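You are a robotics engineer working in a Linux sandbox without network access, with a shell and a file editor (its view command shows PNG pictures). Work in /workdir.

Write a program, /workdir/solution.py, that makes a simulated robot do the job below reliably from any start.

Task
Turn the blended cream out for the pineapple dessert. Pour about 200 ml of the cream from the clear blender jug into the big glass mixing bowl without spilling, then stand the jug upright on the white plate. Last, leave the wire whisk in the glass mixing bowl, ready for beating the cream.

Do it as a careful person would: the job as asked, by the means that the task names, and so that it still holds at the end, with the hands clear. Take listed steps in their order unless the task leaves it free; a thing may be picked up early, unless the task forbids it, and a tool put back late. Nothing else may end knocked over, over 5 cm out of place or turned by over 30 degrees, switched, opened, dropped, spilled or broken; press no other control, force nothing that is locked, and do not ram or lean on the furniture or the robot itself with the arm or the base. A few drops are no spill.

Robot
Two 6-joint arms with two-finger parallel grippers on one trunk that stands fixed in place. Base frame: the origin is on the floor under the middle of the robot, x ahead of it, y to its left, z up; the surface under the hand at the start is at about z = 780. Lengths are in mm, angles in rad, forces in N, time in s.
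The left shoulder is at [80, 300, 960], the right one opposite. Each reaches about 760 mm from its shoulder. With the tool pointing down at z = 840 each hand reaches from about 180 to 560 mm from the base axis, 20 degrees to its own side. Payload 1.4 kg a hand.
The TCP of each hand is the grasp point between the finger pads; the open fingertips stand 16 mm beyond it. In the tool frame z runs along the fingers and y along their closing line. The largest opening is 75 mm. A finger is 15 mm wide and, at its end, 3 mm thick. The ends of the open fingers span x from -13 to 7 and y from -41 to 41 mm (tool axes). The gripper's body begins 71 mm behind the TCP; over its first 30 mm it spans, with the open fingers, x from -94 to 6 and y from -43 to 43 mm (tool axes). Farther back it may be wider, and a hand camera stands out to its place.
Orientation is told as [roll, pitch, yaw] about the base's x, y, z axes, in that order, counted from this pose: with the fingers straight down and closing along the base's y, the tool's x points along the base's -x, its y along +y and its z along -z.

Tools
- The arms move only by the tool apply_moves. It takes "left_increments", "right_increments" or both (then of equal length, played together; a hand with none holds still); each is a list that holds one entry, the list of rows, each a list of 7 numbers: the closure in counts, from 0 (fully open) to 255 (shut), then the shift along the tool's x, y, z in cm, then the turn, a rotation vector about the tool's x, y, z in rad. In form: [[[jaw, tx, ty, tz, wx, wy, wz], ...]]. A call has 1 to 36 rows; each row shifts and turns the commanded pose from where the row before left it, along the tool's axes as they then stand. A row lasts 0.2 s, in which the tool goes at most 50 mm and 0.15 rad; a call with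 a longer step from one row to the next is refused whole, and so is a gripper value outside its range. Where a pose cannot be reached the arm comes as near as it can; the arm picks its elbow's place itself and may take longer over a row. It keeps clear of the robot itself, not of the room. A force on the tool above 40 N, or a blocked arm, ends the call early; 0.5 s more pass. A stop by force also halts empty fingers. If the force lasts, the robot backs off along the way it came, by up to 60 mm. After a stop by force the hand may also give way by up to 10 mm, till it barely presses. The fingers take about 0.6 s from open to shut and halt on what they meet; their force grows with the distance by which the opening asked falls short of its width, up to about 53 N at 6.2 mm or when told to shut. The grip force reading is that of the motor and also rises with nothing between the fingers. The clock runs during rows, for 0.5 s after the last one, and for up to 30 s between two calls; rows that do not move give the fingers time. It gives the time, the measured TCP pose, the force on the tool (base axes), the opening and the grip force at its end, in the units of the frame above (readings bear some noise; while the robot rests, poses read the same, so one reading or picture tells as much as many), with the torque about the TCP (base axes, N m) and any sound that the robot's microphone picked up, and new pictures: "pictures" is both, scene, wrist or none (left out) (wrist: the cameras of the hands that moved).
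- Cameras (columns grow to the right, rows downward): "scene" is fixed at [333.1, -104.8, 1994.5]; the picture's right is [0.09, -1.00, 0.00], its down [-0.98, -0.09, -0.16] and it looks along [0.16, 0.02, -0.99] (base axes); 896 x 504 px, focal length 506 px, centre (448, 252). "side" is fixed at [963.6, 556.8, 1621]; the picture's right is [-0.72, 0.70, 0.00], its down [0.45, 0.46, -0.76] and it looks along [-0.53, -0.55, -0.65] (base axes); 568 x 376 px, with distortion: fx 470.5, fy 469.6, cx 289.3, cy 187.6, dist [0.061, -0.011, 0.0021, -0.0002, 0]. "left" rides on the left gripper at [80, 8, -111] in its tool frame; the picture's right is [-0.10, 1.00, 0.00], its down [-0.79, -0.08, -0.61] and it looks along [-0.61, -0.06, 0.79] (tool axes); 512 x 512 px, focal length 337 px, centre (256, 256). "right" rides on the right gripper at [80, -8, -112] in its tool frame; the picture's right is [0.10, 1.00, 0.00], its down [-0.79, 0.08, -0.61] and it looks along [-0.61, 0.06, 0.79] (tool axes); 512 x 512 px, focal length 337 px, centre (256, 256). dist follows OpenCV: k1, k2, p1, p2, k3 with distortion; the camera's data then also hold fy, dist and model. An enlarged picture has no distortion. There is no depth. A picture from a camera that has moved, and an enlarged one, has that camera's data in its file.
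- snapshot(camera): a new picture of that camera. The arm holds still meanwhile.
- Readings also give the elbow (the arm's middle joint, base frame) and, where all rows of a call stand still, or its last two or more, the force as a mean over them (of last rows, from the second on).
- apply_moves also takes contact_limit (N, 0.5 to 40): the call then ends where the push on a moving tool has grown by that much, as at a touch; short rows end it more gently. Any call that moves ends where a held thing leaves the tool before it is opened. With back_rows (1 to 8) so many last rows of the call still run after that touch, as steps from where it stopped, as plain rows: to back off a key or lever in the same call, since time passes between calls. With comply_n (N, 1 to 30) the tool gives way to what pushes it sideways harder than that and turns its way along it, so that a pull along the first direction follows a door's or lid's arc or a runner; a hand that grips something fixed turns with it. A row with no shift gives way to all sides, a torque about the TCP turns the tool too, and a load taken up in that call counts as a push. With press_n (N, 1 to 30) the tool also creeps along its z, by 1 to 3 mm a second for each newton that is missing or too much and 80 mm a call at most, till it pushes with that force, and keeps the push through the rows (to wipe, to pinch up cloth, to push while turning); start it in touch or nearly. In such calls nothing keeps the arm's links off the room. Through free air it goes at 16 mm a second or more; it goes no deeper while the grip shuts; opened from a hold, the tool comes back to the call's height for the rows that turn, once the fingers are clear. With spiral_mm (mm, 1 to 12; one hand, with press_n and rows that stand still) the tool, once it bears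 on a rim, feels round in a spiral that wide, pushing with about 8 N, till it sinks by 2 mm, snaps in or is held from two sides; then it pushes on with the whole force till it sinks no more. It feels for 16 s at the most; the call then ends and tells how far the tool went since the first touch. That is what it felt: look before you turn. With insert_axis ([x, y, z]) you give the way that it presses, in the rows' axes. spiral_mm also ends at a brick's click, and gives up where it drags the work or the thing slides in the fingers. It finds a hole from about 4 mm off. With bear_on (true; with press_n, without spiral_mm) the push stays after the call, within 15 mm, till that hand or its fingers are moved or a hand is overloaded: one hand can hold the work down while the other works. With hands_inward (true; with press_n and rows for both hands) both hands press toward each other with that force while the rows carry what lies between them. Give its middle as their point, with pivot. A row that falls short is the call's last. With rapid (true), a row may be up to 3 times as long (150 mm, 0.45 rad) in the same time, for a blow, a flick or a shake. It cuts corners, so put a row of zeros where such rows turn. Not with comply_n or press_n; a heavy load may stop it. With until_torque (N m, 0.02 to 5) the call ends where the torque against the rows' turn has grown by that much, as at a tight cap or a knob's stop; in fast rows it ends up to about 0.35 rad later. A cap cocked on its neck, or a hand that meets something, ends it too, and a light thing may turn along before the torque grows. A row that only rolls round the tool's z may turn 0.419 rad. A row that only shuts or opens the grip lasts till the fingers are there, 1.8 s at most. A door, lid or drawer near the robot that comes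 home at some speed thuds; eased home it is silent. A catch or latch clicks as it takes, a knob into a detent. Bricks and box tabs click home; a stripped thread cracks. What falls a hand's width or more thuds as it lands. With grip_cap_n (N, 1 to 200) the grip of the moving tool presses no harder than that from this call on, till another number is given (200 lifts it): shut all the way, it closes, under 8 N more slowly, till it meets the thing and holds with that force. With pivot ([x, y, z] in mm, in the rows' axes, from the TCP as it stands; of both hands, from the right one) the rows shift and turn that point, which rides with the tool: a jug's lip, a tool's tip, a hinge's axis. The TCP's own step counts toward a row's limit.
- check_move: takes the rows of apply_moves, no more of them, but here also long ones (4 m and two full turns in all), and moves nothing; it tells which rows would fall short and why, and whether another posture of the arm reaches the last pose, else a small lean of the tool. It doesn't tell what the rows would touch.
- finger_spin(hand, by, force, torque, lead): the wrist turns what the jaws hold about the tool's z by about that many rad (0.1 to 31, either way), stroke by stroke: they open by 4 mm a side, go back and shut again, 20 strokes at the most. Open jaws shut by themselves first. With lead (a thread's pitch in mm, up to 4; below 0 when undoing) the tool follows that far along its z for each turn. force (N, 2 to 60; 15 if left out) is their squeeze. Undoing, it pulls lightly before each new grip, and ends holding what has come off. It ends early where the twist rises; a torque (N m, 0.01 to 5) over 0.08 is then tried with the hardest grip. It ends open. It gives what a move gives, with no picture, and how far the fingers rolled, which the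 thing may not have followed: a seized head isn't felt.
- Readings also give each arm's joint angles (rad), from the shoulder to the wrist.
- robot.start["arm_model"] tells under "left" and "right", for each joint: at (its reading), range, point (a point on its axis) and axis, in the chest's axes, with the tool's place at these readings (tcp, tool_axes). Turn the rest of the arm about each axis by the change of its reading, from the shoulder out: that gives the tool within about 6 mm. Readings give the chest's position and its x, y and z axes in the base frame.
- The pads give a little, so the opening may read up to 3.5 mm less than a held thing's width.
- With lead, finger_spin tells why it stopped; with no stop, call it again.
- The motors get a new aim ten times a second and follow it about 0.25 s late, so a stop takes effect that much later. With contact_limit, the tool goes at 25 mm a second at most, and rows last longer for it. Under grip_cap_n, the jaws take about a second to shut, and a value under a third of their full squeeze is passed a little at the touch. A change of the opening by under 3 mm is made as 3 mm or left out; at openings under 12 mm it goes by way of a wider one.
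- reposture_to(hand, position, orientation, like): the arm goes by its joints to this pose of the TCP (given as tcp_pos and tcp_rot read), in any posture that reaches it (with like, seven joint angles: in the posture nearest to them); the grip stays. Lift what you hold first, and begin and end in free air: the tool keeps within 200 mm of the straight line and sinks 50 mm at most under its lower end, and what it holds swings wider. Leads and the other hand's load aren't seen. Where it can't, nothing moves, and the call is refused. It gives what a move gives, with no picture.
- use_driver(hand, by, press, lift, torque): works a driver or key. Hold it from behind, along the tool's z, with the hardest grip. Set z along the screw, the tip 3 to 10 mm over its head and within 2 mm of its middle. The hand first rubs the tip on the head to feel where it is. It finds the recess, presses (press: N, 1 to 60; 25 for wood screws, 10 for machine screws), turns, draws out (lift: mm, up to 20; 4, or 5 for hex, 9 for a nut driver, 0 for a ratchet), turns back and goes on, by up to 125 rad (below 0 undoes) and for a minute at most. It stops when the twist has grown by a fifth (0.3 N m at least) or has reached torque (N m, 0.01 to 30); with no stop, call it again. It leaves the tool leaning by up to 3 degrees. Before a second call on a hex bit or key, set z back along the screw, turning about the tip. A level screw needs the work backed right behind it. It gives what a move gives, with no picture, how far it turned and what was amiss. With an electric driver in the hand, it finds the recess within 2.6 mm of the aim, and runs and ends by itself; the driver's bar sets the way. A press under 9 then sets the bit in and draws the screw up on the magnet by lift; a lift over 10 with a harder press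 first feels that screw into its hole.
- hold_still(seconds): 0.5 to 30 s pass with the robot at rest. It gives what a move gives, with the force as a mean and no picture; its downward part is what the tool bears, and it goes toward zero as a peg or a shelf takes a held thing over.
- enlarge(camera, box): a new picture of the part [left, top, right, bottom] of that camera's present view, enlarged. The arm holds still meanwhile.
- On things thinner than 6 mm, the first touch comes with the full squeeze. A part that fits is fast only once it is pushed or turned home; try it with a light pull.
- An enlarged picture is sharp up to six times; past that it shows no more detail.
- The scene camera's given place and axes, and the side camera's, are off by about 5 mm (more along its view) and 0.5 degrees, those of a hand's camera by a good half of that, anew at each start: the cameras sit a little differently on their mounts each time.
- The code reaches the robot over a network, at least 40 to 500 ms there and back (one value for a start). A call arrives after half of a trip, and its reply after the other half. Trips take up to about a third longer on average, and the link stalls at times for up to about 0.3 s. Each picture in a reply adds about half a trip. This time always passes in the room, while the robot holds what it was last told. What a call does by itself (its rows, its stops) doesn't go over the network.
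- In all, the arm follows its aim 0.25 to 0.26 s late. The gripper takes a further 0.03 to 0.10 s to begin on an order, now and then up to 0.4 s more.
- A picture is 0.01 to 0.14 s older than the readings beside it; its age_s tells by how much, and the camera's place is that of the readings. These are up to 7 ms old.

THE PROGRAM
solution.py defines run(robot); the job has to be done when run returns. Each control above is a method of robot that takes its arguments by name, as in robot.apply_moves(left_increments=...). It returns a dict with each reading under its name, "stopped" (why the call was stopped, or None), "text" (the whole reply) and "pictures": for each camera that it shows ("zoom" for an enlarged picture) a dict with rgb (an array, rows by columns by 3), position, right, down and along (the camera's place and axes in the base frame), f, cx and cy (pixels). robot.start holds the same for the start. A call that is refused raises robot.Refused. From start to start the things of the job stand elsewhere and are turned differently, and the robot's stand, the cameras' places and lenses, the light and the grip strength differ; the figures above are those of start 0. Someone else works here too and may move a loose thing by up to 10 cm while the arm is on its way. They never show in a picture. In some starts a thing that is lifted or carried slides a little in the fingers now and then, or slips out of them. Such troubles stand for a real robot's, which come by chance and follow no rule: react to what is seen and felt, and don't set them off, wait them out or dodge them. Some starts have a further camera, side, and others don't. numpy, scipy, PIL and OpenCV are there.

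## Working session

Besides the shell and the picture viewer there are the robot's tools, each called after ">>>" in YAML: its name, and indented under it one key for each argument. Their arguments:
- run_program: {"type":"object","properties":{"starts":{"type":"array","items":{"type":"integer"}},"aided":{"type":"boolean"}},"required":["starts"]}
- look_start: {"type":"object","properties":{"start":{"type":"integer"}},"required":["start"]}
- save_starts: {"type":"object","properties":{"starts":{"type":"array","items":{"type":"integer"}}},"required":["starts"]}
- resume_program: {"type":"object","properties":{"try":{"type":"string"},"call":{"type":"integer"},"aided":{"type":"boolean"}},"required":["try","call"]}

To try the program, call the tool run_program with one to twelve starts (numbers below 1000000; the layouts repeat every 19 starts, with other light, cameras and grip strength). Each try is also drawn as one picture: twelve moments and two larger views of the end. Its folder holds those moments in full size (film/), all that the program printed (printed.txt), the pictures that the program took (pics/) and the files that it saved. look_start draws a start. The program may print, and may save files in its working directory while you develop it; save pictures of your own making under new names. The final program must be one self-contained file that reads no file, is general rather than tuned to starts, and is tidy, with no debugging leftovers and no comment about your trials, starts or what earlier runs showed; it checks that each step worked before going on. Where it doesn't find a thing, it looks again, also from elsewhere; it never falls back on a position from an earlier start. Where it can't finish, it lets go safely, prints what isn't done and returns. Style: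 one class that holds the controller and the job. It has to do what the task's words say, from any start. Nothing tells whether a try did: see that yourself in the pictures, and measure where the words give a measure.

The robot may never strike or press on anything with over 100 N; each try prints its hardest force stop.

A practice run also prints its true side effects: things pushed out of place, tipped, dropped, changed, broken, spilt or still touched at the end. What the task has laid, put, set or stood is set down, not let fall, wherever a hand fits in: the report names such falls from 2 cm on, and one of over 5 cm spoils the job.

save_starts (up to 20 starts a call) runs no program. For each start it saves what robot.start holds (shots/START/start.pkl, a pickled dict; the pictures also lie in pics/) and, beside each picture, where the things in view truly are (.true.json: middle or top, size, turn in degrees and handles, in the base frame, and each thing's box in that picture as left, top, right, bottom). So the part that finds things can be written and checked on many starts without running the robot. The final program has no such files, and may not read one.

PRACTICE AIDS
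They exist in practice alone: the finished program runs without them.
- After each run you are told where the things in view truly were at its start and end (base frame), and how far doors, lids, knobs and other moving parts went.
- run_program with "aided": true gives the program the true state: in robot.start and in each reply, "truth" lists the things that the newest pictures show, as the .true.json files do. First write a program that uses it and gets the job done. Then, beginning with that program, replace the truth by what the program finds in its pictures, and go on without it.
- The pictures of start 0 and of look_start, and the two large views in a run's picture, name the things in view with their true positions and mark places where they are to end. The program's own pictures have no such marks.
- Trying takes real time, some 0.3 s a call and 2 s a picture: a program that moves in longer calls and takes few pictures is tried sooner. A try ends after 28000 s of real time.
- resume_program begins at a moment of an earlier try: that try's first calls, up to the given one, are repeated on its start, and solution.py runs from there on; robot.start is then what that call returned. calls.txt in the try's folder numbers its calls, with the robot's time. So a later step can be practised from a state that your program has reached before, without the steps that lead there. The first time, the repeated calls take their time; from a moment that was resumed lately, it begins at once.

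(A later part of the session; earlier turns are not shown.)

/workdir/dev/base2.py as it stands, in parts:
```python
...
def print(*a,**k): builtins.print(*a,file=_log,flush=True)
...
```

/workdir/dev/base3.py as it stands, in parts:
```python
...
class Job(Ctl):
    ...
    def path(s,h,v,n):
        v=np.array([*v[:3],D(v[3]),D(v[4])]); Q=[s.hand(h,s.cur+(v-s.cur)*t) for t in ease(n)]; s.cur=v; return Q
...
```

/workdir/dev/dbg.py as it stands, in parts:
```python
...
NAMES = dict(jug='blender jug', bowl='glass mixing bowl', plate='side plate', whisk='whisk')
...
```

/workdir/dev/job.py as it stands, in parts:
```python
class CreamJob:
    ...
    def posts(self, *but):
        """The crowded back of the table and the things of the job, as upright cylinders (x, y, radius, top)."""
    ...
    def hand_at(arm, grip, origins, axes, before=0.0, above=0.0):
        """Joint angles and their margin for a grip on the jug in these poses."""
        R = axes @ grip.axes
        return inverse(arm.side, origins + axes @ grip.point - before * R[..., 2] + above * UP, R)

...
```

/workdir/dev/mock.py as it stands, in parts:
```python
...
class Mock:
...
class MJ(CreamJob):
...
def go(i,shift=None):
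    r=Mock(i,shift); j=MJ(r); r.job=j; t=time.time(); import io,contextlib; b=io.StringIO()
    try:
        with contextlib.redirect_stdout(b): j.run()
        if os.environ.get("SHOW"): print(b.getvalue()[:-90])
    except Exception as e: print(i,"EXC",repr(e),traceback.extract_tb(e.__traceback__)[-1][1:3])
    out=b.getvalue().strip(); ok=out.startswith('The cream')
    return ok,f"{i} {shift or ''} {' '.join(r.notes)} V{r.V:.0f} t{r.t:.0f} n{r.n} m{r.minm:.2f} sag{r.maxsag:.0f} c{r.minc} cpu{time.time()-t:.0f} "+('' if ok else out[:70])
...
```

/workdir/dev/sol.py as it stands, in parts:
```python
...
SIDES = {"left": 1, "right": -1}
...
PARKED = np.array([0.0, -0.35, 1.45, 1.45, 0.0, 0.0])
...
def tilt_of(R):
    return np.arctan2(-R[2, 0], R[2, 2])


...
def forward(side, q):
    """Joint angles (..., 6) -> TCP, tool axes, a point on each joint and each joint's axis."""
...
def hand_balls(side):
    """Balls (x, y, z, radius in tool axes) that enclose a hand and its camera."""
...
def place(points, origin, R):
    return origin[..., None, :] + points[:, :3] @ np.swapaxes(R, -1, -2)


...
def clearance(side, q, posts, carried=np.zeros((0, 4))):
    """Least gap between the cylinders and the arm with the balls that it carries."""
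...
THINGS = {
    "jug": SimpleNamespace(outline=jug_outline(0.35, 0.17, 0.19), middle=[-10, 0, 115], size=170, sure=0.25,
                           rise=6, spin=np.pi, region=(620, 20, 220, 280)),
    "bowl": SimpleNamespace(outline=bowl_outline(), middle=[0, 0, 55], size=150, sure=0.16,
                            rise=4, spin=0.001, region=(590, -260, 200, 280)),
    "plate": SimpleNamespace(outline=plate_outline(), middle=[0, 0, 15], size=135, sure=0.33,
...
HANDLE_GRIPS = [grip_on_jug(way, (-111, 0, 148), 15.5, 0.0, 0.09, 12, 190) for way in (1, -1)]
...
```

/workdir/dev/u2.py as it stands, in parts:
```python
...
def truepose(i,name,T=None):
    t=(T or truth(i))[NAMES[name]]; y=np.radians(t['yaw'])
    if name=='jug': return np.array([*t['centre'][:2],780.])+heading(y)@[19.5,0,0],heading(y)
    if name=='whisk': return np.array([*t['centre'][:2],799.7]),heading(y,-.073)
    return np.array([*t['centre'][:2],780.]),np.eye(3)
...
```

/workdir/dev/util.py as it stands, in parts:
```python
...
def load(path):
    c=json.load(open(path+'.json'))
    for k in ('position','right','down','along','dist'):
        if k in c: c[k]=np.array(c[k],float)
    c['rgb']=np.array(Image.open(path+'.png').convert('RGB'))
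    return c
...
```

View /workdir/runs/033_start48/film.png

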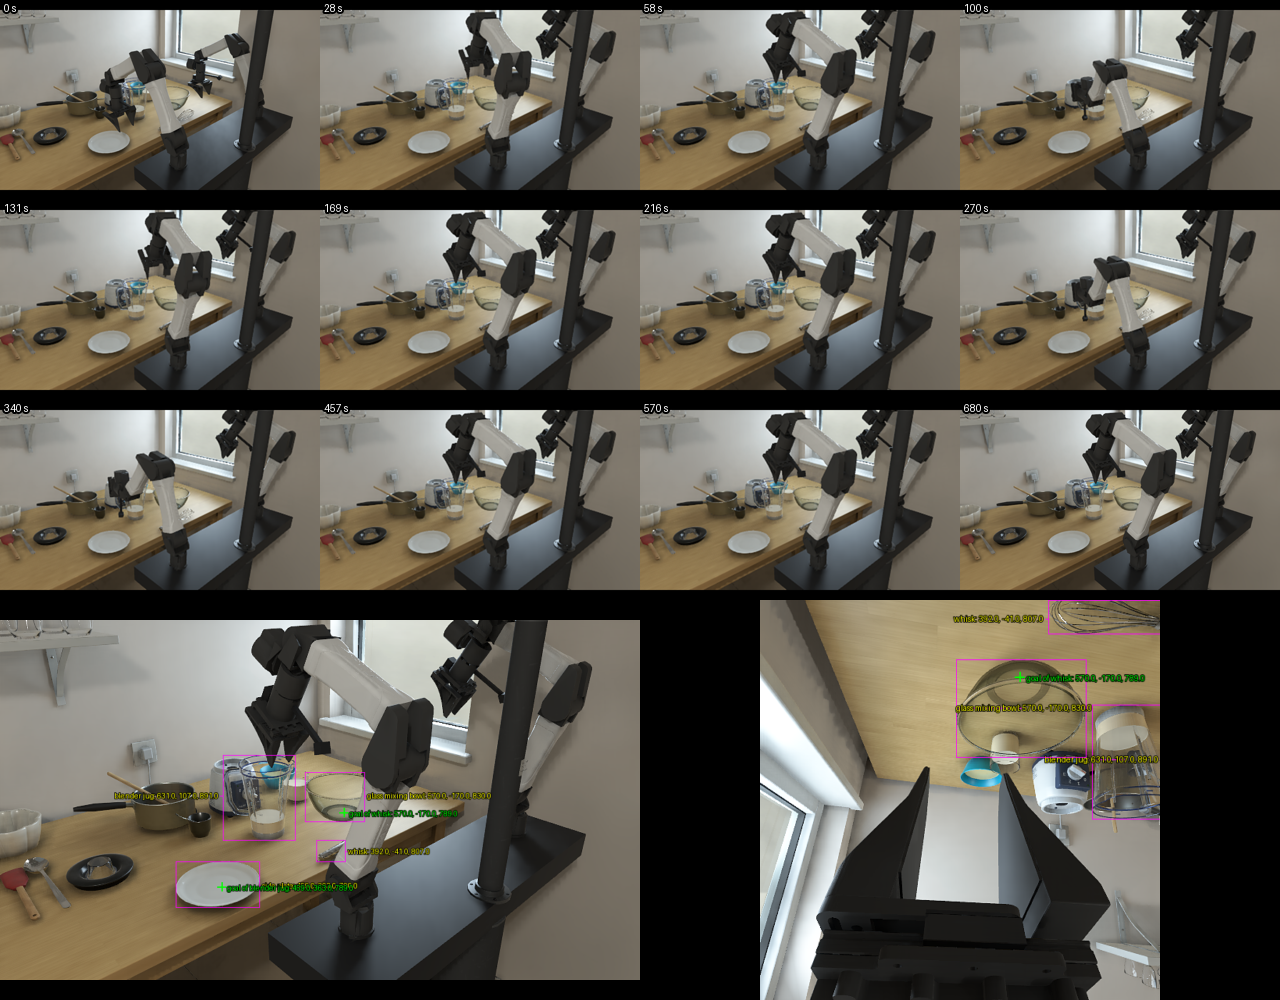

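```bash
cd /workdir/dev; cat t9.py | head -30; python t9.py 033_start48 30 38 32 34; cat mock.py; cat mr.py | head -40
```

```text
exec(open('u2.py').read())
run=sys.argv[1]; calls=list(map(int,sys.argv[2:])); ims=[]
for f,p in fitpics(run):
    if f[0] in calls:
        c=load(p[:-4]); im=draw(c,f[5],f[6],THINGS[f[1]].outline,640/c['rgb'].shape[1]); ims.append(im[:640]); print(f[0],p,fp(f[5],f[6]),f[7])
W=np.zeros((640*((len(ims)+2)//3),640*min(3,len(ims)),3),np.uint8)
for k,im in enumerate(ims): W[k//3*640:k//3*640+im.shape[0],k%3*640:k%3*640+640]=im
cv2.imwrite('/tmp/a.png',W[...,::-1])
30 /workdir/runs/033_start48/pics/041_zoom.png (616 85 784 y-100.3 t-0.1 s0.5) 0.42574225279640004
32 /workdir/runs/033_start48/pics/043_left.png (613 76 792 y-99.6 t-0.7 s1.6) 0.3120128693574914
34 /workdir/runs/033_start48/pics/046_left.png (613 74 793 y-99.3 t-0.5 s1.7) 0.25743359971340557
38 /workdir/runs/033_start48/pics/051_zoom.png (621 83 783 y-100.0 t0.9 s0.6) 0.08097393591755744
exec(open('u2.py').read()); exec(open('job.py').read())
import traceback,os
class Mock:
    class Refused(Exception): pass
    def __init__(s,i,shift=None):
        s.start=pickle.load(open('../shots/0/start.pkl','rb')); s.t=0; s.n=0; s.r=dict(s.start); s.notes=[]; s.world={n:truepose(i,n) for n in NAMES}; s.V=275; s.minm=9; s.maxsag=0; s.minc=(999,'')
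        for n,d in (shift or {}).items(): s.world[n]=(s.world[n][0]+d,s.world[n][1])
        s.cmd={h:(np.array(s.start[h+'_tcp_pos']),Rotation.from_euler('xyz',s.start[h+'_tcp_rot']).as_matrix()@POINTING_DOWN) for h in SIDES}
    def hold_still(s,seconds): s.t+=seconds; s.n+=1; return s.r
    def apply_moves(s,pictures=None,**kw):
        (k,rows),=kw.items(); h=k.split('_')[0]; rows=rows[0]; assert 1<=len(rows)<=36; p,R=s.cmd[h]; arm=s.job.arms[h]
        for r in rows:
            assert np.linalg.norm(r[1:4])<=5 and np.linalg.norm(r[4:])<=.15 and np.isfinite(r).all()
            p,R=p+R@np.array(r[1:4])*10,R@turn(r[4:]); m=inverse(arm.side,p,R)[1]; s.minm=min(s.minm,m)
        s.cmd[h]=p,R; s.t+=.2*len(rows)+.7; s.n+=1; s.r=dict(s.r); s.r['stopped']=None
        a,B=forward(arm.side,arm.aim)[:2]; s.r[h+'_tcp_pos']=a; s.r[h+'_tcp_rot']=Rotation.from_matrix(B@POINTING_DOWN.T).as_euler('xyz'); s.r[h+'_finger_gap']=getattr(s,'width',15) if rows[-1][0]==255 else 40
        return s.r
class MJ(CreamJob):
    def look(s,name,origin,R,*a,**k): s.robot.t+=1; return SimpleNamespace(origin=origin,R=R,score=.4,picture=None)
    def glimpse(s,name,origin,R,*a,**k): return s.look(name,origin,R)
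    def view_jug(s): return [s.locate('jug')]
    def search(s,name): o,R=s.robot.world[name]; return SimpleNamespace(origin=o,R=R,score=.4,picture=None)
    def measure_cream(s,jugs,up=None): return s.robot.V,.5
    def scan(s,name,*a): return s.search(name)
    def in_bowl(s): return np.linalg.norm((s.robot.world['whisk'][0]-s.robot.world['bowl'][0])[:2])<80
    def play(s,arm,path,load=None,jaw=None):
        path=np.array(path); held=[s.hold.nominal.thing] if s.hold else []
        m=np.minimum(path-LOWER,UPPER-path).min()
        if m<.02: s.robot.notes.append(f'!limit{m:.2f}@{sys._getframe(2).f_code.co_name}')
        if sys._getframe(1).f_code.co_name=='travel':
            c=clearance(arm.side,path,s.posts(*held)).min()
            if c<s.robot.minc[0]: s.robot.minc=(round(c),sys._getframe(2).f_code.co_name)
        r=super().play(arm,path,load,jaw)
        s.robot.maxsag=max(s.robot.maxsag,np.linalg.norm(arm.command[0]-forward(arm.side,arm.aim)[0]))
        if s.hold and s.hold.nominal.thing=='jug': s.robot.V=min(s.robot.V,volume_kept(s.hold.pose[4]) if s.hold.pose[4]>1 else 999)
        return r
    def take_jug(s,arm,grip): s.robot.notes.append(f'take{arm.name[0]}'+("+-"[grip is HANDLE_GRIPS[1]] if grip.width>12 else 'RIM')); s.robot.width=grip.width; super().take_jug(arm,grip)
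    def take_whisk(s): s.robot.width=18; super().take_whisk()
    def set_down(s,g,*a): s.robot.notes.append('down%s(%d,%d,%d)'%('' if s.bearing_ease(s.hold.arm,s.hold.grip,g[:3],heading(g[3]))>-.2 else '!',*g[:2],np.degrees(g[3]))); super().set_down(g,*a)
    def lay_whisk(s,o,R):
        g=s.hold.nominal; s.robot.notes.append(f'whisk{s.hold.arm.name[0]}{[k for k,x in enumerate(WHISK_GRIPS) if x is g][0]}y{np.degrees(yaw_of(R)):.0f}'); s.robot.world['whisk']=o,R; super().lay_whisk(o,R)
def go(i,shift=None):
    r=Mock(i,shift); j=MJ(r); r.job=j; t=time.time(); import io,contextlib; b=io.StringIO()
    try:
        with contextlib.redirect_stdout(b): j.run()
        if os.environ.get("SHOW"): print(b.getvalue()[:-90])
    except Exception as e: print(i,"EXC",repr(e),traceback.extract_tb(e.__traceback__)[-1][1:3])
    out=b.getvalue().strip(); ok=out.startswith('The cream')
    return ok,f"{i} {shift or ''} {' '.join(r.notes)} V{r.V:.0f} t{r.t:.0f} n{r.n} m{r.minm:.2f} sag{r.maxsag:.0f} c{r.minc} cpu{time.time()-t:.0f} "+('' if ok else out[:70])
if __name__=='__main__':
    for i in map(int,sys.argv[1:]) if sys.argv[1:] else range(19): print(go(i)[1],flush=True)
__name__='x'; exec(open('mock.py').read())
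part=int(sys.argv[1]); N=int(sys.argv[2]); bad=0; n=0
def shapes(name,o,R):
    return {'jug':[(o,62),(o-95*R[:,0],20)],'bowl':[(o,116)],'plate':[(o,100)],'whisk':[(o+x*R[:,0],r) for x,_,_,r in WHISK_BALLS]}[name]
for i in range(part,19,2):
    ok,t=go(i)
    if not ok or '!limit' in t: print(t[:200])
    g=np.random.default_rng(i); W={k:truepose(i,k) for k in NAMES}
    for name in list(NAMES)*N:
        for _ in range(200):
            a=g.uniform(0,6.28); d=g.uniform(50,100)*np.array([np.cos(a),np.sin(a),0]); A=shapes(name,W[name][0]+d,W[name][1])
            if any(p[0]-.6*r<350 or p[0]+r>max(740,max(q[0]+s for q,s in shapes(name,*W[name]))) for p,r in A): continue
            if all(np.linalg.norm((p-q)[:2])>r+s+10 for k in W if k!=name for p,r in A for q,s in shapes(k,*W[k])): break
        else: continue
        ok,t=go(i,{name:np.round(d)}); n+=1
        if not ok: bad+=1; print(t.replace('array','')[:210],flush=True)
print(bad,'of',n)
```

View /tmp/a.png

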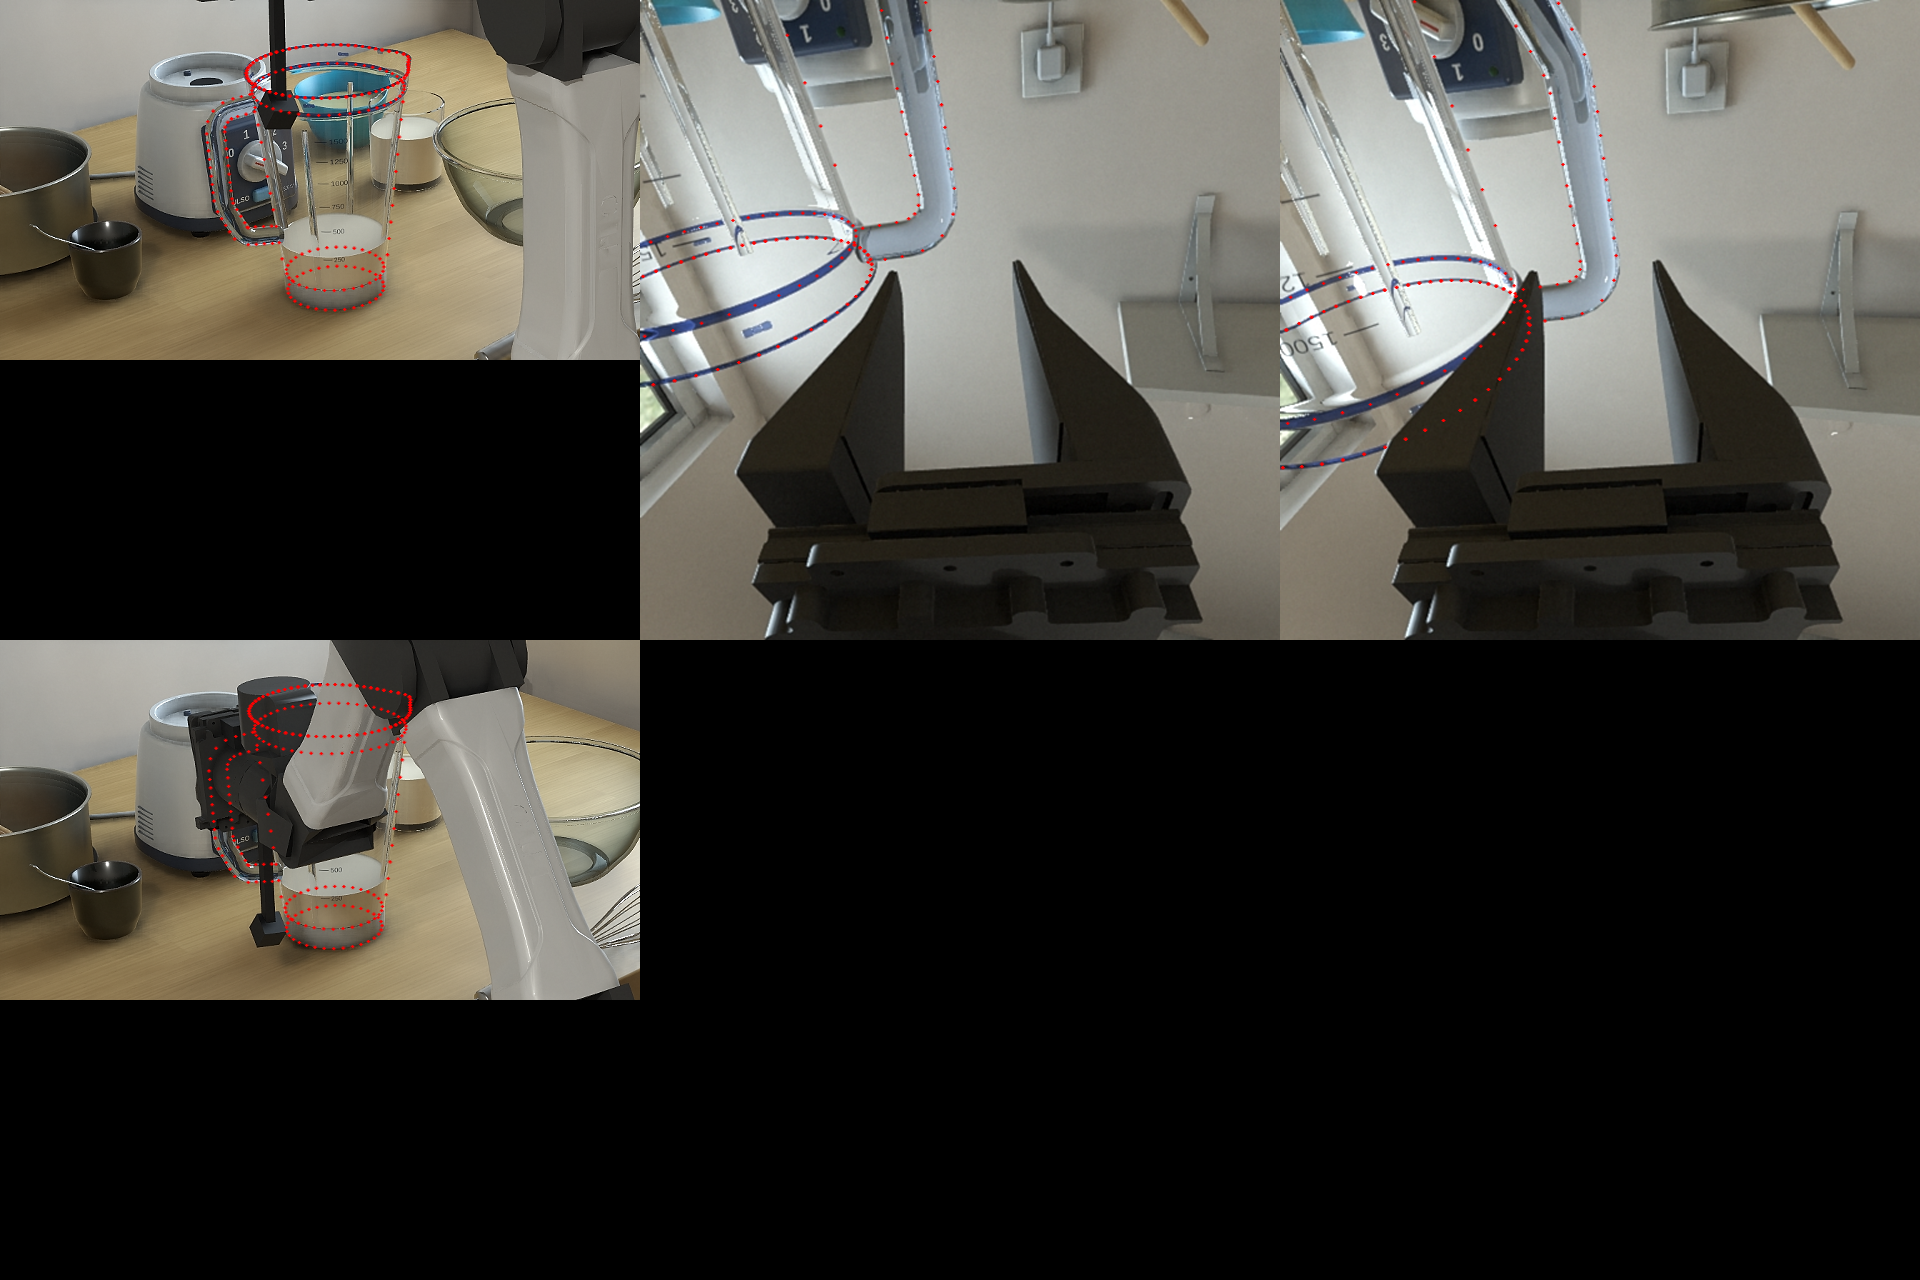

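```bash
cd /workdir/dev; cat u2.py | head -40; cat > t20.py <<'E'
exec(open('u2.py').read())
import glob,os
ids=sorted(int(os.path.basename(p)) for p in glob.glob('../shots/*'))
for L in range(19):
    s=''
    for i in ids:
        if i%19!=L: continue
        st=pickle.load(open(f'../shots/{i}/start.pkl','rb')); c=st['pictures']['scene']
        try: j=truepose(i,'jug')[0]
        except Exception: j=[0,0]
        s+=' | %d j(%d,%d) c(%d,%d,%d)%s'%(i,j[0],j[1],*c['position'],'S' if 'side' in st['pictures'] else '')
    print(L,s)
E
python t20.py
```

```text
exec(open('/workdir/dev/sol.py').read())
from util import *
import glob,pickle,time,sys
np.set_printoptions(linewidth=200,suppress=True,precision=2)
NAMES=dict(jug='blender jug',bowl='glass mixing bowl',plate='side plate',whisk='whisk')
def truepose(i,name,T=None):
    t=(T or truth(i))[NAMES[name]]; y=np.radians(t['yaw'])
    if name=='jug': return np.array([*t['centre'][:2],780.])+heading(y)@[19.5,0,0],heading(y)
    if name=='whisk': return np.array([*t['centre'][:2],799.7]),heading(y,-.073)
    return np.array([*t['centre'][:2],780.]),np.eye(3)
def draw(c,o,R,M,s=1,im=None,col=(255,0,0)):
    im=cv2.resize(c['rgb'],None,fx=s,fy=s,interpolation=cv2.INTER_CUBIC) if im is None else im
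    u,v,_=trace(c,M,o[None],R[None])
    for a,b in zip(u[0],v[0]):
        if abs(a)<3000 and abs(b)<3000: cv2.circle(im,(int(((a+.5)*s-.5)*16),int(((b+.5)*s-.5)*16)),16,col,-1,cv2.LINE_AA,4)
    return im
def pic(path,near):
    c=load(path.replace('.png','')); c['maps']=line_maps(c,near); return c
def fp(o, R): return '(%.0f %.0f %.0f y%.1f t%.1f s%.1f)' % (*o, np.degrees(yaw_of(R)), np.degrees(tilt_of(R)), np.degrees(np.arcsin(R[2, 1])))
rng=np.random.default_rng(0)
def runfits(run):
    """fits logged in a run, each with its picture path"""
    F=pickle.load(open(f'/workdir/runs/{run}/fits.pkl','rb')); P=[p for p in sorted(glob.glob(f'/workdir/runs/{run}/pics/*.png')) if not p.split('/')[-1].startswith('000')]
    return F,P
def fitpics(run):
    """(fit tuple, picture path) for each logged fit"""
    F,P=runfits(run); C=[json.load(open(p[:-4]+'.json')) for p in P]; out=[]; k=0
    for f in F:
        for j in range(k,len(P)):
            c=C[j]
            if np.allclose(c['position'],f[9]['position'],atol=.06) and abs(c['f']-f[9]['f'])<.1 and abs(c['cx']-f[9]['cx'])<.1 and abs(c['cy']-f[9]['cy'])<.1:
                out.append((f,P[j])); k=j+1; break
    return out
0  | 0 j(630,-61) c(333,-104,1994)S | 19 j(630,-61) c(784,887,1212)S | 38 j(630,-61) c(920,821,1216)S
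1  | 1 j(643,-43) c(651,824,1154)S | 20 j(643,-43) c(801,740,1309)S
2  | 2 j(707,-35) c(1055,631,1182)S | 21 j(707,-35) c(782,733,1339)S
3  | 3 j(637,-21) c(860,841,1255)S | 22 j(637,-21) c(-177,1060,1418)S
4  | 4 j(628,-1) c(336,-378,1944)S | 23 j(628,-1) c(874,730,1340)S
5  | 5 j(641,-15) c(292,362,1897)S | 24 j(641,-15) c(321,-21,1955)S
6  | 6 j(597,-48) c(874,770,1165)S | 25 j(597,-48) c(826,745,1339)S
7  | 7 j(629,0) c(241,1147,1473)S | 26 j(629,0) c(860,803,1194)S
8  | 8 j(689,69) c(937,853,1229)S | 27 j(689,69) c(970,838,1216)S
9  | 9 j(672,-2) c(695,875,1278)S | 28 j(672,-2) c(550,916,1185)S
10  | 10 j(605,82) c(-52,1209,1390)S | 29 j(605,82) c(-103,1180,1406)S
11  | 11 j(660,71) c(767,911,1256)S | 30 j(660,71) c(761,900,1297)S
12  | 12 j(657,-10) c(570,901,1198)S | 31 j(657,-10) c(826,789,1365)S
13  | 13 j(652,42) c(256,53,1874)S | 32 j(652,42) c(193,-167,1851)S
14  | 14 j(749,49) c(869,804,1357)S | 33 j(749,49) c(980,793,1239)S
15  | 15 j(554,16) c(43,875,1273)S | 34 j(554,16) c(845,860,1271)S
16  | 16 j(650,30) c(1006,740,1153)S | 35 j(650,30) c(43,790,1268)S
17  | 17 j(659,64) c(106,-2,1941)S | 36 j(659,64) c(1043,757,1170)S
18  | 18 j(637,28) c(789,881,1284)S | 37 j(637,28) c(817,884,1233)S
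```

```bash
cd /workdir/dev; cat > t21.py <<'E'
__name__='x'; exec(open('mock.py').read())
CAMS=np.array([pickle.load(open(f'../shots/{i}/start.pkl','rb'))['pictures']['scene']['position'] for i in range(39)]+[json.load(open(p))['position'] for p in glob.glob('../runs/033*/pics/000_scene.json')])
def arm_balls(side,q):
    p,R,points,_=forward(side,q); b=hand_balls(side); t=np.linspace(0,1,9)[:,None]
    L=[points[k]*(1-t)+points[k+1]*t for k in (1,2)]
    return np.vstack([np.c_[place(b,p,R),b[:,3]]]+[np.c_[l,np.full(9,36.)] for l in L]+[np.r_[points[4],35][None]])
def vis(job,name,o,R,cam):
    M=THINGS[name].outline; P=place(M,o,R); B=np.vstack([arm_balls(a.side,a.aim) for a in job.arms.values()])
    d=P-cam; n=np.linalg.norm(d,axis=1); u=d/n[:,None]; t=np.clip(u@(B[:,:3]-cam).T,0,n[:,None])
    dist=np.linalg.norm(cam+u[:,None]*t[...,None]-B[:,:3],axis=-1)
    w=np.abs(M[:,9]); return (dist>B[:,3]).all(1)@w/w.sum()
REC={}
_look=MJ.look
def look(s,name,o,R,*a,**k):
    f=sys._getframe(1).f_code.co_name; g=sys._getframe(2).f_code.co_name; h=sys._getframe(3).f_code.co_name
    if not(len(a)>1 and a[1] in SIDES) and f!='glimpse':
        key=(name,f if f not in('see_held','find') else g if g!='locate' else h, s.hold.arm.name[0] if s.hold else '-')
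        v=np.array([vis(s,name,o,R,c) for c in CAMS]); REC[key]=np.minimum(REC.get(key,1),v)
    return _look(s,name,o,R,*a,**k)
MJ.look=look
for i in map(int,sys.argv[1:]):
    REC.clear(); ok,t=go(i)
    print(i,'; '.join('%s %s %s %d%%<.5 min%.2f'%(*k,100*(v<.5).mean(),v.min()) for k,v in REC.items() if v.min()<.5),flush=True)
E
(python t21.py 0 2 4 6 8 10 12 14 16 18 > /tmp/o0 &  python t21.py 1 3 5 7 9 11 13 15 17 > /tmp/o1; wait); cat /tmp/o0 /tmp/o1 | sort -n; python - <<'E'
import json,glob,pickle
for i in range(0,39,4): print([round(x) for x in pickle.load(open(f'/workdir/shots/{i}/start.pkl','rb'))['pictures']['side']['position']],end=' ')
for p in sorted(glob.glob('/workdir/runs/033*/pics/000_scene.json')): print(p[18:25],[round(x) for x in json.load(open(p))['position']],len(glob.glob(p.replace('scene','side'))))
E
```

```text
0 jug take_jug - 10%<.5 min0.23; jug watch_lip r 2%<.5 min0.00; bowl confirm r 6%<.5 min0.26; jug set_down r 12%<.5 min0.29; bowl fetch_jug - 2%<.5 min0.26; whisk fetch_jug - 2%<.5 min0.35; jug set_down l 8%<.5 min0.37; bowl place_whisk - 2%<.5 min0.26; whisk take_whisk - 2%<.5 min0.35
1 jug watch_lip r 4%<.5 min0.04; bowl confirm r 8%<.5 min0.29; bowl place_whisk - 2%<.5 min0.29
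2 jug reach_for - 10%<.5 min0.45; jug take_jug - 2%<.5 min0.48; whisk fetch_jug - 2%<.5 min0.36; jug watch_lip r 16%<.5 min0.20; bowl confirm r 8%<.5 min0.36; plate confirm l 4%<.5 min0.45; whisk take_whisk - 2%<.5 min0.36
3 jug reach_for - 4%<.5 min0.49; jug take_jug - 4%<.5 min0.24; whisk fetch_jug - 2%<.5 min0.27; jug watch_lip r 16%<.5 min0.20; bowl confirm r 8%<.5 min0.34; plate confirm l 4%<.5 min0.41; whisk take_whisk - 2%<.5 min0.27
4 jug reach_for - 4%<.5 min0.49; jug watch_lip r 12%<.5 min0.32; bowl confirm r 8%<.5 min0.34; bowl place_whisk - 2%<.5 min0.34; whisk take_whisk - 2%<.5 min0.21
5 jug take_jug - 4%<.5 min0.30; jug watch_lip r 2%<.5 min0.25; bowl confirm r 6%<.5 min0.43; jug set_down r 8%<.5 min0.41; whisk fetch_jug - 2%<.5 min0.31; jug set_down l 4%<.5 min0.43; whisk take_whisk - 2%<.5 min0.31
6 jug reach_for - 2%<.5 min0.48; jug take_jug - 2%<.5 min0.47; jug watch_lip r 2%<.5 min0.04; bowl confirm r 10%<.5 min0.36; plate confirm r 2%<.5 min0.47; bowl place_whisk - 2%<.5 min0.36; whisk take_whisk - 2%<.5 min0.21
7 jug set_down l 2%<.5 min0.36; jug watch_lip r 16%<.5 min0.25; bowl confirm r 14%<.5 min0.34; plate confirm l 6%<.5 min0.34
8 jug take_jug - 2%<.5 min0.50; bowl confirm r 12%<.5 min0.38; jug set_down r 2%<.5 min0.43; jug set_down l 2%<.5 min0.43
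9 jug watch_lip r 18%<.5 min0.21; bowl confirm r 10%<.5 min0.35; bowl fetch_jug - 2%<.5 min0.35; plate confirm l 4%<.5 min0.45; bowl place_whisk - 2%<.5 min0.35; bowl confirm l 12%<.5 min0.30
10 jug take_jug - 6%<.5 min0.35; jug watch_lip l 4%<.5 min0.45; bowl confirm l 6%<.5 min0.38; jug set_down l 2%<.5 min0.42; whisk take_whisk - 2%<.5 min0.21; bowl confirm r 4%<.5 min0.43
11 jug reach_for - 2%<.5 min0.49; jug set_down l 2%<.5 min0.49; jug watch_lip r 10%<.5 min0.28; bowl confirm r 10%<.5 min0.38; plate confirm l 4%<.5 min0.44
12 jug take_jug - 12%<.5 min0.30; jug watch_lip r 4%<.5 min0.27; bowl confirm r 8%<.5 min0.40; jug set_down r 12%<.5 min0.33; jug set_down l 10%<.5 min0.41
13 jug watch_lip r 10%<.5 min0.21; bowl confirm r 2%<.5 min0.49; whisk take_whisk - 2%<.5 min0.33
14 jug watch_lip r 14%<.5 min0.23; bowl confirm r 14%<.5 min0.34; plate confirm l 4%<.5 min0.38
15 jug watch_lip r 14%<.5 min0.22; bowl confirm r 8%<.5 min0.23; bowl fetch_jug - 2%<.5 min0.23; whisk fetch_jug - 2%<.5 min0.31; bowl place_whisk - 2%<.5 min0.23; whisk take_whisk - 2%<.5 min0.31
16 jug take_jug - 8%<.5 min0.42; whisk fetch_jug - 2%<.5 min0.46; jug watch_lip r 2%<.5 min0.48; bowl confirm r 10%<.5 min0.38; jug set_down r 2%<.5 min0.32; jug set_down l 12%<.5 min0.40; whisk take_whisk - 2%<.5 min0.46
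17 jug reach_for - 2%<.5 min0.48; jug take_jug - 10%<.5 min0.18; bowl fetch_jug - 2%<.5 min0.32; jug watch_lip r 2%<.5 min0.09; bowl confirm r 14%<.5 min0.32; jug set_down r 12%<.5 min0.33; jug set_down l 8%<.5 min0.37; bowl place_whisk - 2%<.5 min0.32
18 jug watch_lip r 2%<.5 min0.32; bowl confirm r 6%<.5 min0.45; jug set_down r 2%<.5 min0.42; whisk fetch_jug - 2%<.5 min0.31; jug set_down l 2%<.5 min0.43; whisk take_whisk - 2%<.5 min0.31
[964, 557, 1621] [835, -232, 2276] [653, 364, 1864] [588, -375, 1905] [126, -110, 1844] [325, -19, 1942] [602, 522, 2214] [426, -114, 1964] [556, 355, 2183] [271, -223, 1974] start23 [875, 730, 1340] 1
start30 [762, 900, 1298] 1
start32 [194, -167, 1851] 1
start39 [678, 812, 1195] 1
start40 [994, 684, 1150] 1
start41 [720, 880, 1301] 1
start47 [914, 814, 1227] 1
start48 [-469, 882, 1459] 1
start50 [831, 800, 1336] 1
start52 [776, 851, 1326] 1
```

```bash
cd /workdir/dev; cat > t22.py <<'E'
import sys; a=sys.argv[1:]; sys.argv=sys.argv[:1]; exec(open('t21.py').read())
import re
for run in sorted(glob.glob('../runs/030*')+glob.glob('../runs/033*'))[int(a[0])::2]:
    i=int(run.split('start')[1]); CAMS=np.array([json.load(open(run+'/pics/000_scene.json'))['position']])
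    REC.clear(); go(i%19)
    F=pickle.load(open(run+'/fits.pkl','rb'))
    js=[f[7] for f in F if f[1]=='jug' and tilt_of(f[3])>.8]; bs=[f[7] for f in F if f[1]=='bowl' and f[9]['f']>400]
    print(run[8:],np.round(CAMS[0]),'vis jug',[round(v[0],2) for k,v in REC.items() if k[1]=='watch_lip'],'score %.2f-%.2f'%(min(js or [0]),max(js or [0])),'vis bowl',[round(v[0],2) for k,v in REC.items() if k[:2]==('bowl','confirm')],'%.2f-%.2f'%(min(bs or [0]),max(bs or [0])),flush=True)
E
(python t22.py 0 > /tmp/o0 &  python t22.py 1 > /tmp/o1; wait); cat /tmp/o0 /tmp/o1 | sort | sed 's/np.float64//g'
```

```text
030_start22 [-178. 1060. 1418.] vis jug [(0.44)] score 0.19-0.27 vis bowl [(0.98)] 0.23-0.34
030_start23 [ 875.  730. 1340.] vis jug [(0.81)] score 0.00-0.00 vis bowl [(1.0)] 0.25-0.28
030_start25 [ 826.  745. 1339.] vis jug [(0.95)] score 0.43-0.45 vis bowl [(1.0)] 0.21-0.33
030_start27 [ 970.  838. 1216.] vis jug [(0.98)] score 0.47-0.53 vis bowl [(1.0)] 0.23-0.35
030_start30 [ 762.  900. 1298.] vis jug [(0.86)] score 0.00-0.00 vis bowl [(1.0)] 0.21-0.28
030_start31 [ 826.  790. 1366.] vis jug [(0.97)] score 0.42-0.45 vis bowl [(1.0)] 0.23-0.32
030_start32 [ 194. -167. 1851.] vis jug [(0.47)] score 0.22-0.42 vis bowl [(0.52)] 0.11-0.35
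030_start33 [ 981.  793. 1240.] vis jug [(0.86)] score 0.39-0.43 vis bowl [(1.0)] 0.20-0.34
030_start34 [ 846.  860. 1272.] vis jug [(0.82)] score 0.43-0.48 vis bowl [(1.0)] 0.24-0.35
030_start35 [  43.  790. 1269.] vis jug [(0.7)] score 0.30-0.34 vis bowl [(1.0)] 0.20-0.30
030_start36 [1043.  757. 1170.] vis jug [(0.98)] score 0.34-0.46 vis bowl [(1.0)] 0.24-0.33
030_start37 [ 817.  885. 1234.] vis jug [(0.98)] score 0.40-0.45 vis bowl [(1.0)] 0.22-0.35
033_start23 [ 875.  730. 1340.] vis jug [(0.81)] score 0.42-0.46 vis bowl [(1.0)] 0.25-0.33
033_start30 [ 762.  900. 1298.] vis jug [(0.86)] score 0.37-0.39 vis bowl [(1.0)] 0.21-0.32
033_start32 [ 194. -167. 1851.] vis jug [(0.47)] score 0.21-0.42 vis bowl [(0.52)] 0.13-0.38
033_start39 [ 678.  812. 1195.] vis jug [(0.89)] score 0.39-0.42 vis bowl [(1.0)] 0.22-0.32
033_start40 [ 994.  684. 1150.] vis jug [(0.86)] score 0.37-0.41 vis bowl [(1.0)] 0.20-0.32
033_start41 [ 720.  880. 1301.] vis jug [(0.84)] score 0.40-0.44 vis bowl [(1.0)] 0.20-0.33
033_start47 [ 914.  814. 1227.] vis jug [(0.83)] score 0.42-0.46 vis bowl [(1.0), (1.0)] 0.21-0.34
033_start48 [-469.  882. 1459.] vis jug [(0.49)] score 0.00-0.00 vis bowl [(0.51), (0.76)] 0.25-0.25
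033_start50 [ 831.  800. 1336.] vis jug [(0.97)] score 0.41-0.44 vis bowl [(1.0)] 0.22-0.34
033_start52 [ 776.  851. 1326.] vis jug [(0.84)] score 0.00-0.00 vis bowl [(1.0)] 0.22-0.24
```

```bash
cd /workdir/dev; cat > t23.py <<'E'
__name__='x'; exec(open('mock.py').read())
for d in ([0,0,0],[4,10,0],[15,15,0],[25,0,0]):
    r=Mock(14,{'jug':np.array(d,float)}); j=MJ(r); r.job=j
    for n in NAMES: j.seen[n]=r.world[n]
    j.back=max(700,j.seen['jug'][0][0]+50); o,R=j.seen['jug']
    print(d,o)
    for arm,grip in product(j.arms.values(),HANDLE_GRIPS):
        out=[]
        for b,a in grip.approach:
            q,m=j.hand_at(arm,grip,o,R,b,a); out.append('%.2f/%.0f'%(m,clearance(arm.side,q,j.posts('jug'))))
        print('  ',arm.name,out,np.round(q,2))
E
python t23.py
```

```text
[0, 0, 0] [749.3   49.43 780.  ]
   left ['-9.26/84', '-8.90/27', '-8.52/22', '-8.21/19', '-7.58/12'] [-0.39  1.44  0.44  2.73 -0.47  3.1 ]
   left ['-0.72/140', '-0.01/55', '-0.21/50', '-0.43/50', '-0.94/41'] [-0.6   1.41  0.44 -0.17  0.68 -0.07]
   right ['-8.85/90', '-8.49/46', '-8.08/35', '-7.74/27', '-7.05/21'] [ 0.29  1.44  0.44  2.74  0.2  -3.12]
   right ['0.61/159', '1.00/38', '0.93/27', '0.79/19', '0.24/12'] [ 0.39  1.27  0.71 -0.32 -0.3   0.03]
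[4, 10, 0] [753.3   59.43 780.  ]
   left ['-9.26/84', '-8.91/31', '-8.53/27', '-8.21/23', '-7.58/16'] [-0.38  1.44  0.44  2.73 -0.46  3.1 ]
   left ['-0.67/141', '0.04/58', '-0.16/54', '-0.38/51', '-0.90/42'] [-0.58  1.41  0.44 -0.17  0.67 -0.07]
   right ['-8.96/92', '-8.60/46', '-8.19/32', '-7.85/27', '-7.16/21'] [ 0.3   1.44  0.44  2.74  0.21 -3.12]
   right ['0.50/159', '1.00/44', '0.87/34', '0.72/27', '0.11/21'] [ 0.4   1.35  0.57 -0.25 -0.31  0.03]
[15, 15, 0] [764.3   64.43 780.  ]
   left ['-9.40/83', '-9.05/34', '-8.67/30', '-8.36/26', '-7.72/19'] [-0.37  1.44  0.44  2.73 -0.45  3.1 ]
   left ['-0.75/139', '-0.05/60', '-0.26/59', '-0.48/52', '-1.01/42'] [-0.57  1.41  0.44 -0.17  0.65 -0.07]
   right ['-9.15/92', '-8.80/45', '-8.39/32', '-8.05/27', '-7.36/21'] [ 0.3   1.44  0.44  2.74  0.21 -3.12]
   right ['0.32/159', '0.91/42', '0.77/33', '0.55/28', '-0.09/23'] [ 0.4   1.41  0.44 -0.19 -0.31  0.03]
[25, 0, 0] [774.3   49.43 780.  ]
   left ['-9.64/81', '-9.29/30', '-8.91/26', '-8.60/22', '-7.97/15'] [-0.38  1.44  0.44  2.73 -0.46  3.1 ]
   left ['-1.01/134', '-0.33/57', '-0.54/56', '-0.76/49', '-1.29/41'] [-0.58  1.42  0.44 -0.17  0.66 -0.07]
   right ['-9.24/89', '-8.89/45', '-8.48/34', '-8.14/27', '-7.45/21'] [ 0.28  1.44  0.44  2.74  0.19 -3.12]
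   right ['0.28/159', '0.89/24', '0.74/16', '0.50/11', '-0.15/6'] [ 0.37  1.41  0.44 -0.19 -0.29  0.03]
```

>>> save_starts:
  starts: [1000,1001,1002,1003,1004,1005,1006,1007,1008,1009,1010,1011,1012,1013,1014,1015,1016,1017,1018,1019]

```text
shots/1000: start.pkl, pics/000_scene.true.json, pics/000_right.true.json, pics/000_left.true.json, pics/000_side.true.json
shots/1001: start.pkl, pics/000_scene.true.json, pics/000_right.true.json, pics/000_left.true.json, pics/000_side.true.json
shots/1002: start.pkl, pics/000_scene.true.json, pics/000_right.true.json, pics/000_left.true.json, pics/000_side.true.json
shots/1003: start.pkl, pics/000_scene.true.json, pics/000_right.true.json, pics/000_left.true.json, pics/000_side.true.json
shots/1004: start.pkl, pics/000_scene.true.json, pics/000_right.true.json, pics/000_left.true.json, pics/000_side.true.json
shots/1005: start.pkl, pics/000_scene.true.json, pics/000_right.true.json, pics/000_left.true.json, pics/000_side.true.json
shots/1006: start.pkl, pics/000_scene.true.json, pics/000_right.true.json, pics/000_left.true.json, pics/000_side.true.json
shots/1007: start.pkl, pics/000_scene.true.json, pics/000_right.true.json, pics/000_left.true.json, pics/000_side.true.json
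shots/1008: start.pkl, pics/000_scene.true.json, pics/000_right.true.json, pics/000_left.true.json, pics/000_side.true.json
shots/1009: start.pkl, pics/000_scene.true.json, pics/000_right.true.json, pics/000_left.true.json, pics/000_side.true.json
shots/1010: start.pkl, pics/000_scene.true.json, pics/000_right.true.json, pics/000_left.true.json, pics/000_side.true.json
shots/1011: start.pkl, pics/000_scene.true.json, pics/000_right.true.json, pics/000_left.true.json, pics/000_side.true.json
shots/1012: start.pkl, pics/000_scene.true.json, pics/000_right.true.json, pics/000_left.true.json, pics/000_side.true.json
shots/1013: start.pkl, pics/000_scene.true.json, pics/000_right.true.json, pics/000_left.true.json, pics/000_side.true.json
shots/1014: start.pkl, pics/000_scene.true.json, pics/000_right.true.json, pics/000_left.true.json, pics/000_side.true.json
shots/1015: start.pkl, pics/000_scene.true.json, pics/000_right.true.json, pics/000_left.true.json, pics/000_side.true.json
shots/1016: start.pkl, pics/000_scene.true.json, pics/000_right.true.json, pics/000_left.true.json, pics/000_side.true.json
shots/1017: start.pkl, pics/000_scene.true.json, pics/000_right.true.json, pics/000_left.true.json, pics/000_side.true.json
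shots/1018: start.pkl, pics/000_scene.true.json, pics/000_right.true.json, pics/000_left.true.json, pics/000_side.true.json
shots/1019: start.pkl, pics/000_scene.true.json, pics/000_right.true.json, pics/000_left.true.json, pics/000_side.true.json
```

```bash
cd /workdir/dev; cat > cams.py <<'E'
import pickle,glob,json,numpy as np
C=[]
for d in sorted(glob.glob('/workdir/shots/*'))+[p for p in sorted(glob.glob('/workdir/runs/033*')) if int(p.split('start')[1])>38]:
    e={}
    for n in ('scene','side'):
        j=json.load(open(f'{d}/pics/000_{n}.json')); from PIL import Image
        w,h=Image.open(f'{d}/pics/000_{n}.png').size
        e[n]={k:(np.array(v) if isinstance(v,list) else v) for k,v in j.items()}; e[n]['rgb']=np.zeros((h,w,0),np.uint8)
    e['id']=int(d.split('/')[-1].split('start')[-1]); C.append(e)
pickle.dump(C,open('cams.pkl','wb'))
for e in C:
    if e['scene']['position'][0]<450: print(e['id'],np.round(e['scene']['position']),np.round(e['side']['position']),round(e['side']['f']),end=' | ')
print(len(C))
E
python cams.py
cat > t24.py <<'E'
import sys; sys.argv=sys.argv[:1]; exec(open('t21.py').read())
C=pickle.load(open('cams.pkl','rb'))
W=[{n:truepose(i,n) for n in NAMES} for i in range(19)]
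POSES={'parked':PARKED,'folded':np.array([0,-1.2,2.5,.5,0,0]),'back':np.array([0,-1.0,1.9,1.2,0,0]),'out':np.array([1.0,-.35,1.45,1.45,0,0]),'in':np.array([-.6,-.35,1.45,1.45,0,0]),'fold2':np.array([0,-1.0,2.4,.6,0,0])}
for k,q in POSES.items():
    p,R,pts,_=forward(1,q); print(k,np.round(p),np.round(pts[2:5]).tolist())
    j=SimpleNamespace(arms={n:SimpleNamespace(side=s,aim=q*[s,1,1,1,1,1]) for n,s in SIDES.items()})
    V=np.array([[[vis(j,n,*w[n],e['scene']['position']) for n in NAMES] for w in W] for e in C])
    print('   <.5',(V<.5).mean((0,1)).round(3),'<.75',(V<.75).mean((0,1)).round(3),'worst cams',[(C[i]['id'],round(float(V[i].mean()),2)) for i in np.argsort(V.mean((1,2)))[:6]])
E
python t24.py
```

```text
0 [ 333. -105. 1994.] [ 964.  557. 1621.] 470 | 10 [ -52. 1209. 1390.] [ 395.  305. 1908.] 350 | 1003 [ -27.  853. 1232.] [ 461.  313. 1956.] 328 | 1007 [  69. -132. 2298.] [ 314.  364. 1919.] 298 | 1012 [ 345.  111. 1958.] [ 894.  707. 1528.] 443 | 1015 [ -54. 1203. 1231.] [ 474.  166. 1918.] 381 | 1017 [ -60.  838. 1246.] [ 594.  270. 1897.] 394 | 1018 [ -92.  726. 1239.] [ 357.  354. 1862.] 319 | 13 [ 257.   53. 1875.] [ 950.  343. 1640.] 498 | 15 [  43.  875. 1274.] [ 638.  298. 1938.] 381 | 17 [ 107.   -2. 1941.] [ 786. -222. 1941.] 329 | 22 [-178. 1060. 1418.] [ 692.  246. 1902.] 394 | 24 [ 322.  -21. 1956.] [ 602.  522. 2214.] 494 | 29 [-103. 1180. 1407.] [ 518.  452. 1854.] 352 | 32 [ 194. -167. 1851.] [ 556.  355. 2183.] 498 | 35 [  43.  790. 1269.] [   5.  -98. 2177.] 498 | 4 [ 337. -378. 1944.] [ 835. -232. 2276.] 498 | 5 [ 293.  362. 1897.] [ 708. -197. 1897.] 384 | 7 [ 242. 1147. 1473.] [ 191.  -40. 1881.] 495 | 48 [-469.  882. 1459.] [ 596.  367. 1873.] 372 | 66
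parked [ 278.  300. 1149.] [[-11.0, 300.0, 1208.0], [181.0, 300.0, 1373.0], [222.0, 300.0, 1311.0]]
   <.5 [0.   0.01 0.   0.01] <.75 [0.   0.01 0.   0.01] worst cams [(48, 0.73), (17, 0.99), (1007, 0.99), (22, 1.0), (32, 1.0), (5, 1.0)]
folded [ 278.  300. 1082.] [[-166.0, 300.0, 1056.0], [54.0, 300.0, 1179.0], [126.0, 300.0, 1162.0]]
   <.5 [0.01 0.02 0.   0.  ] <.75 [0.02 0.06 0.   0.01] worst cams [(48, 0.65), (1018, 0.85), (22, 0.86), (35, 0.92), (29, 0.95), (15, 0.95)]
back [ 198.  300. 1143.] [[-142.0, 300.0, 1103.0], [12.0, 300.0, 1302.0], [76.0, 300.0, 1265.0]]
   <.5 [0. 0. 0. 0.] <.75 [0.01 0.01 0.   0.  ] worst cams [(48, 0.89), (22, 0.99), (29, 1.0), (0, 1.0), (1001, 1.0), (1, 1.0)]
out [ 178.  483. 1149.] [[22.0, 241.0, 1208.0], [125.0, 401.0, 1373.0], [147.0, 436.0, 1311.0]]
   <.5 [0.   0.02 0.   0.01] <.75 [0.02 0.04 0.   0.01] worst cams [(48, 0.71), (22, 0.87), (35, 0.89), (1018, 0.93), (29, 0.95), (1017, 0.97)]
in [ 240.  177. 1149.] [[2.0, 340.0, 1208.0], [160.0, 232.0, 1373.0], [194.0, 209.0, 1311.0]]
   <.5 [0.   0.01 0.   0.01] <.75 [0.   0.01 0.   0.01] worst cams [(48, 0.74), (17, 0.97), (1007, 0.99), (32, 1.0), (1001, 1.0), (1002, 1.0)]
fold2 [ 289.  300. 1063.] [[-142.0, 300.0, 1103.0], [89.0, 300.0, 1203.0], [156.0, 300.0, 1173.0]]
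   <.5 [0.01 0.04 0.   0.  ] <.75 [0.02 0.08 0.   0.01] worst cams [(48, 0.67), (1018, 0.83), (22, 0.84), (35, 0.88), (29, 0.92), (15, 0.93)]
```

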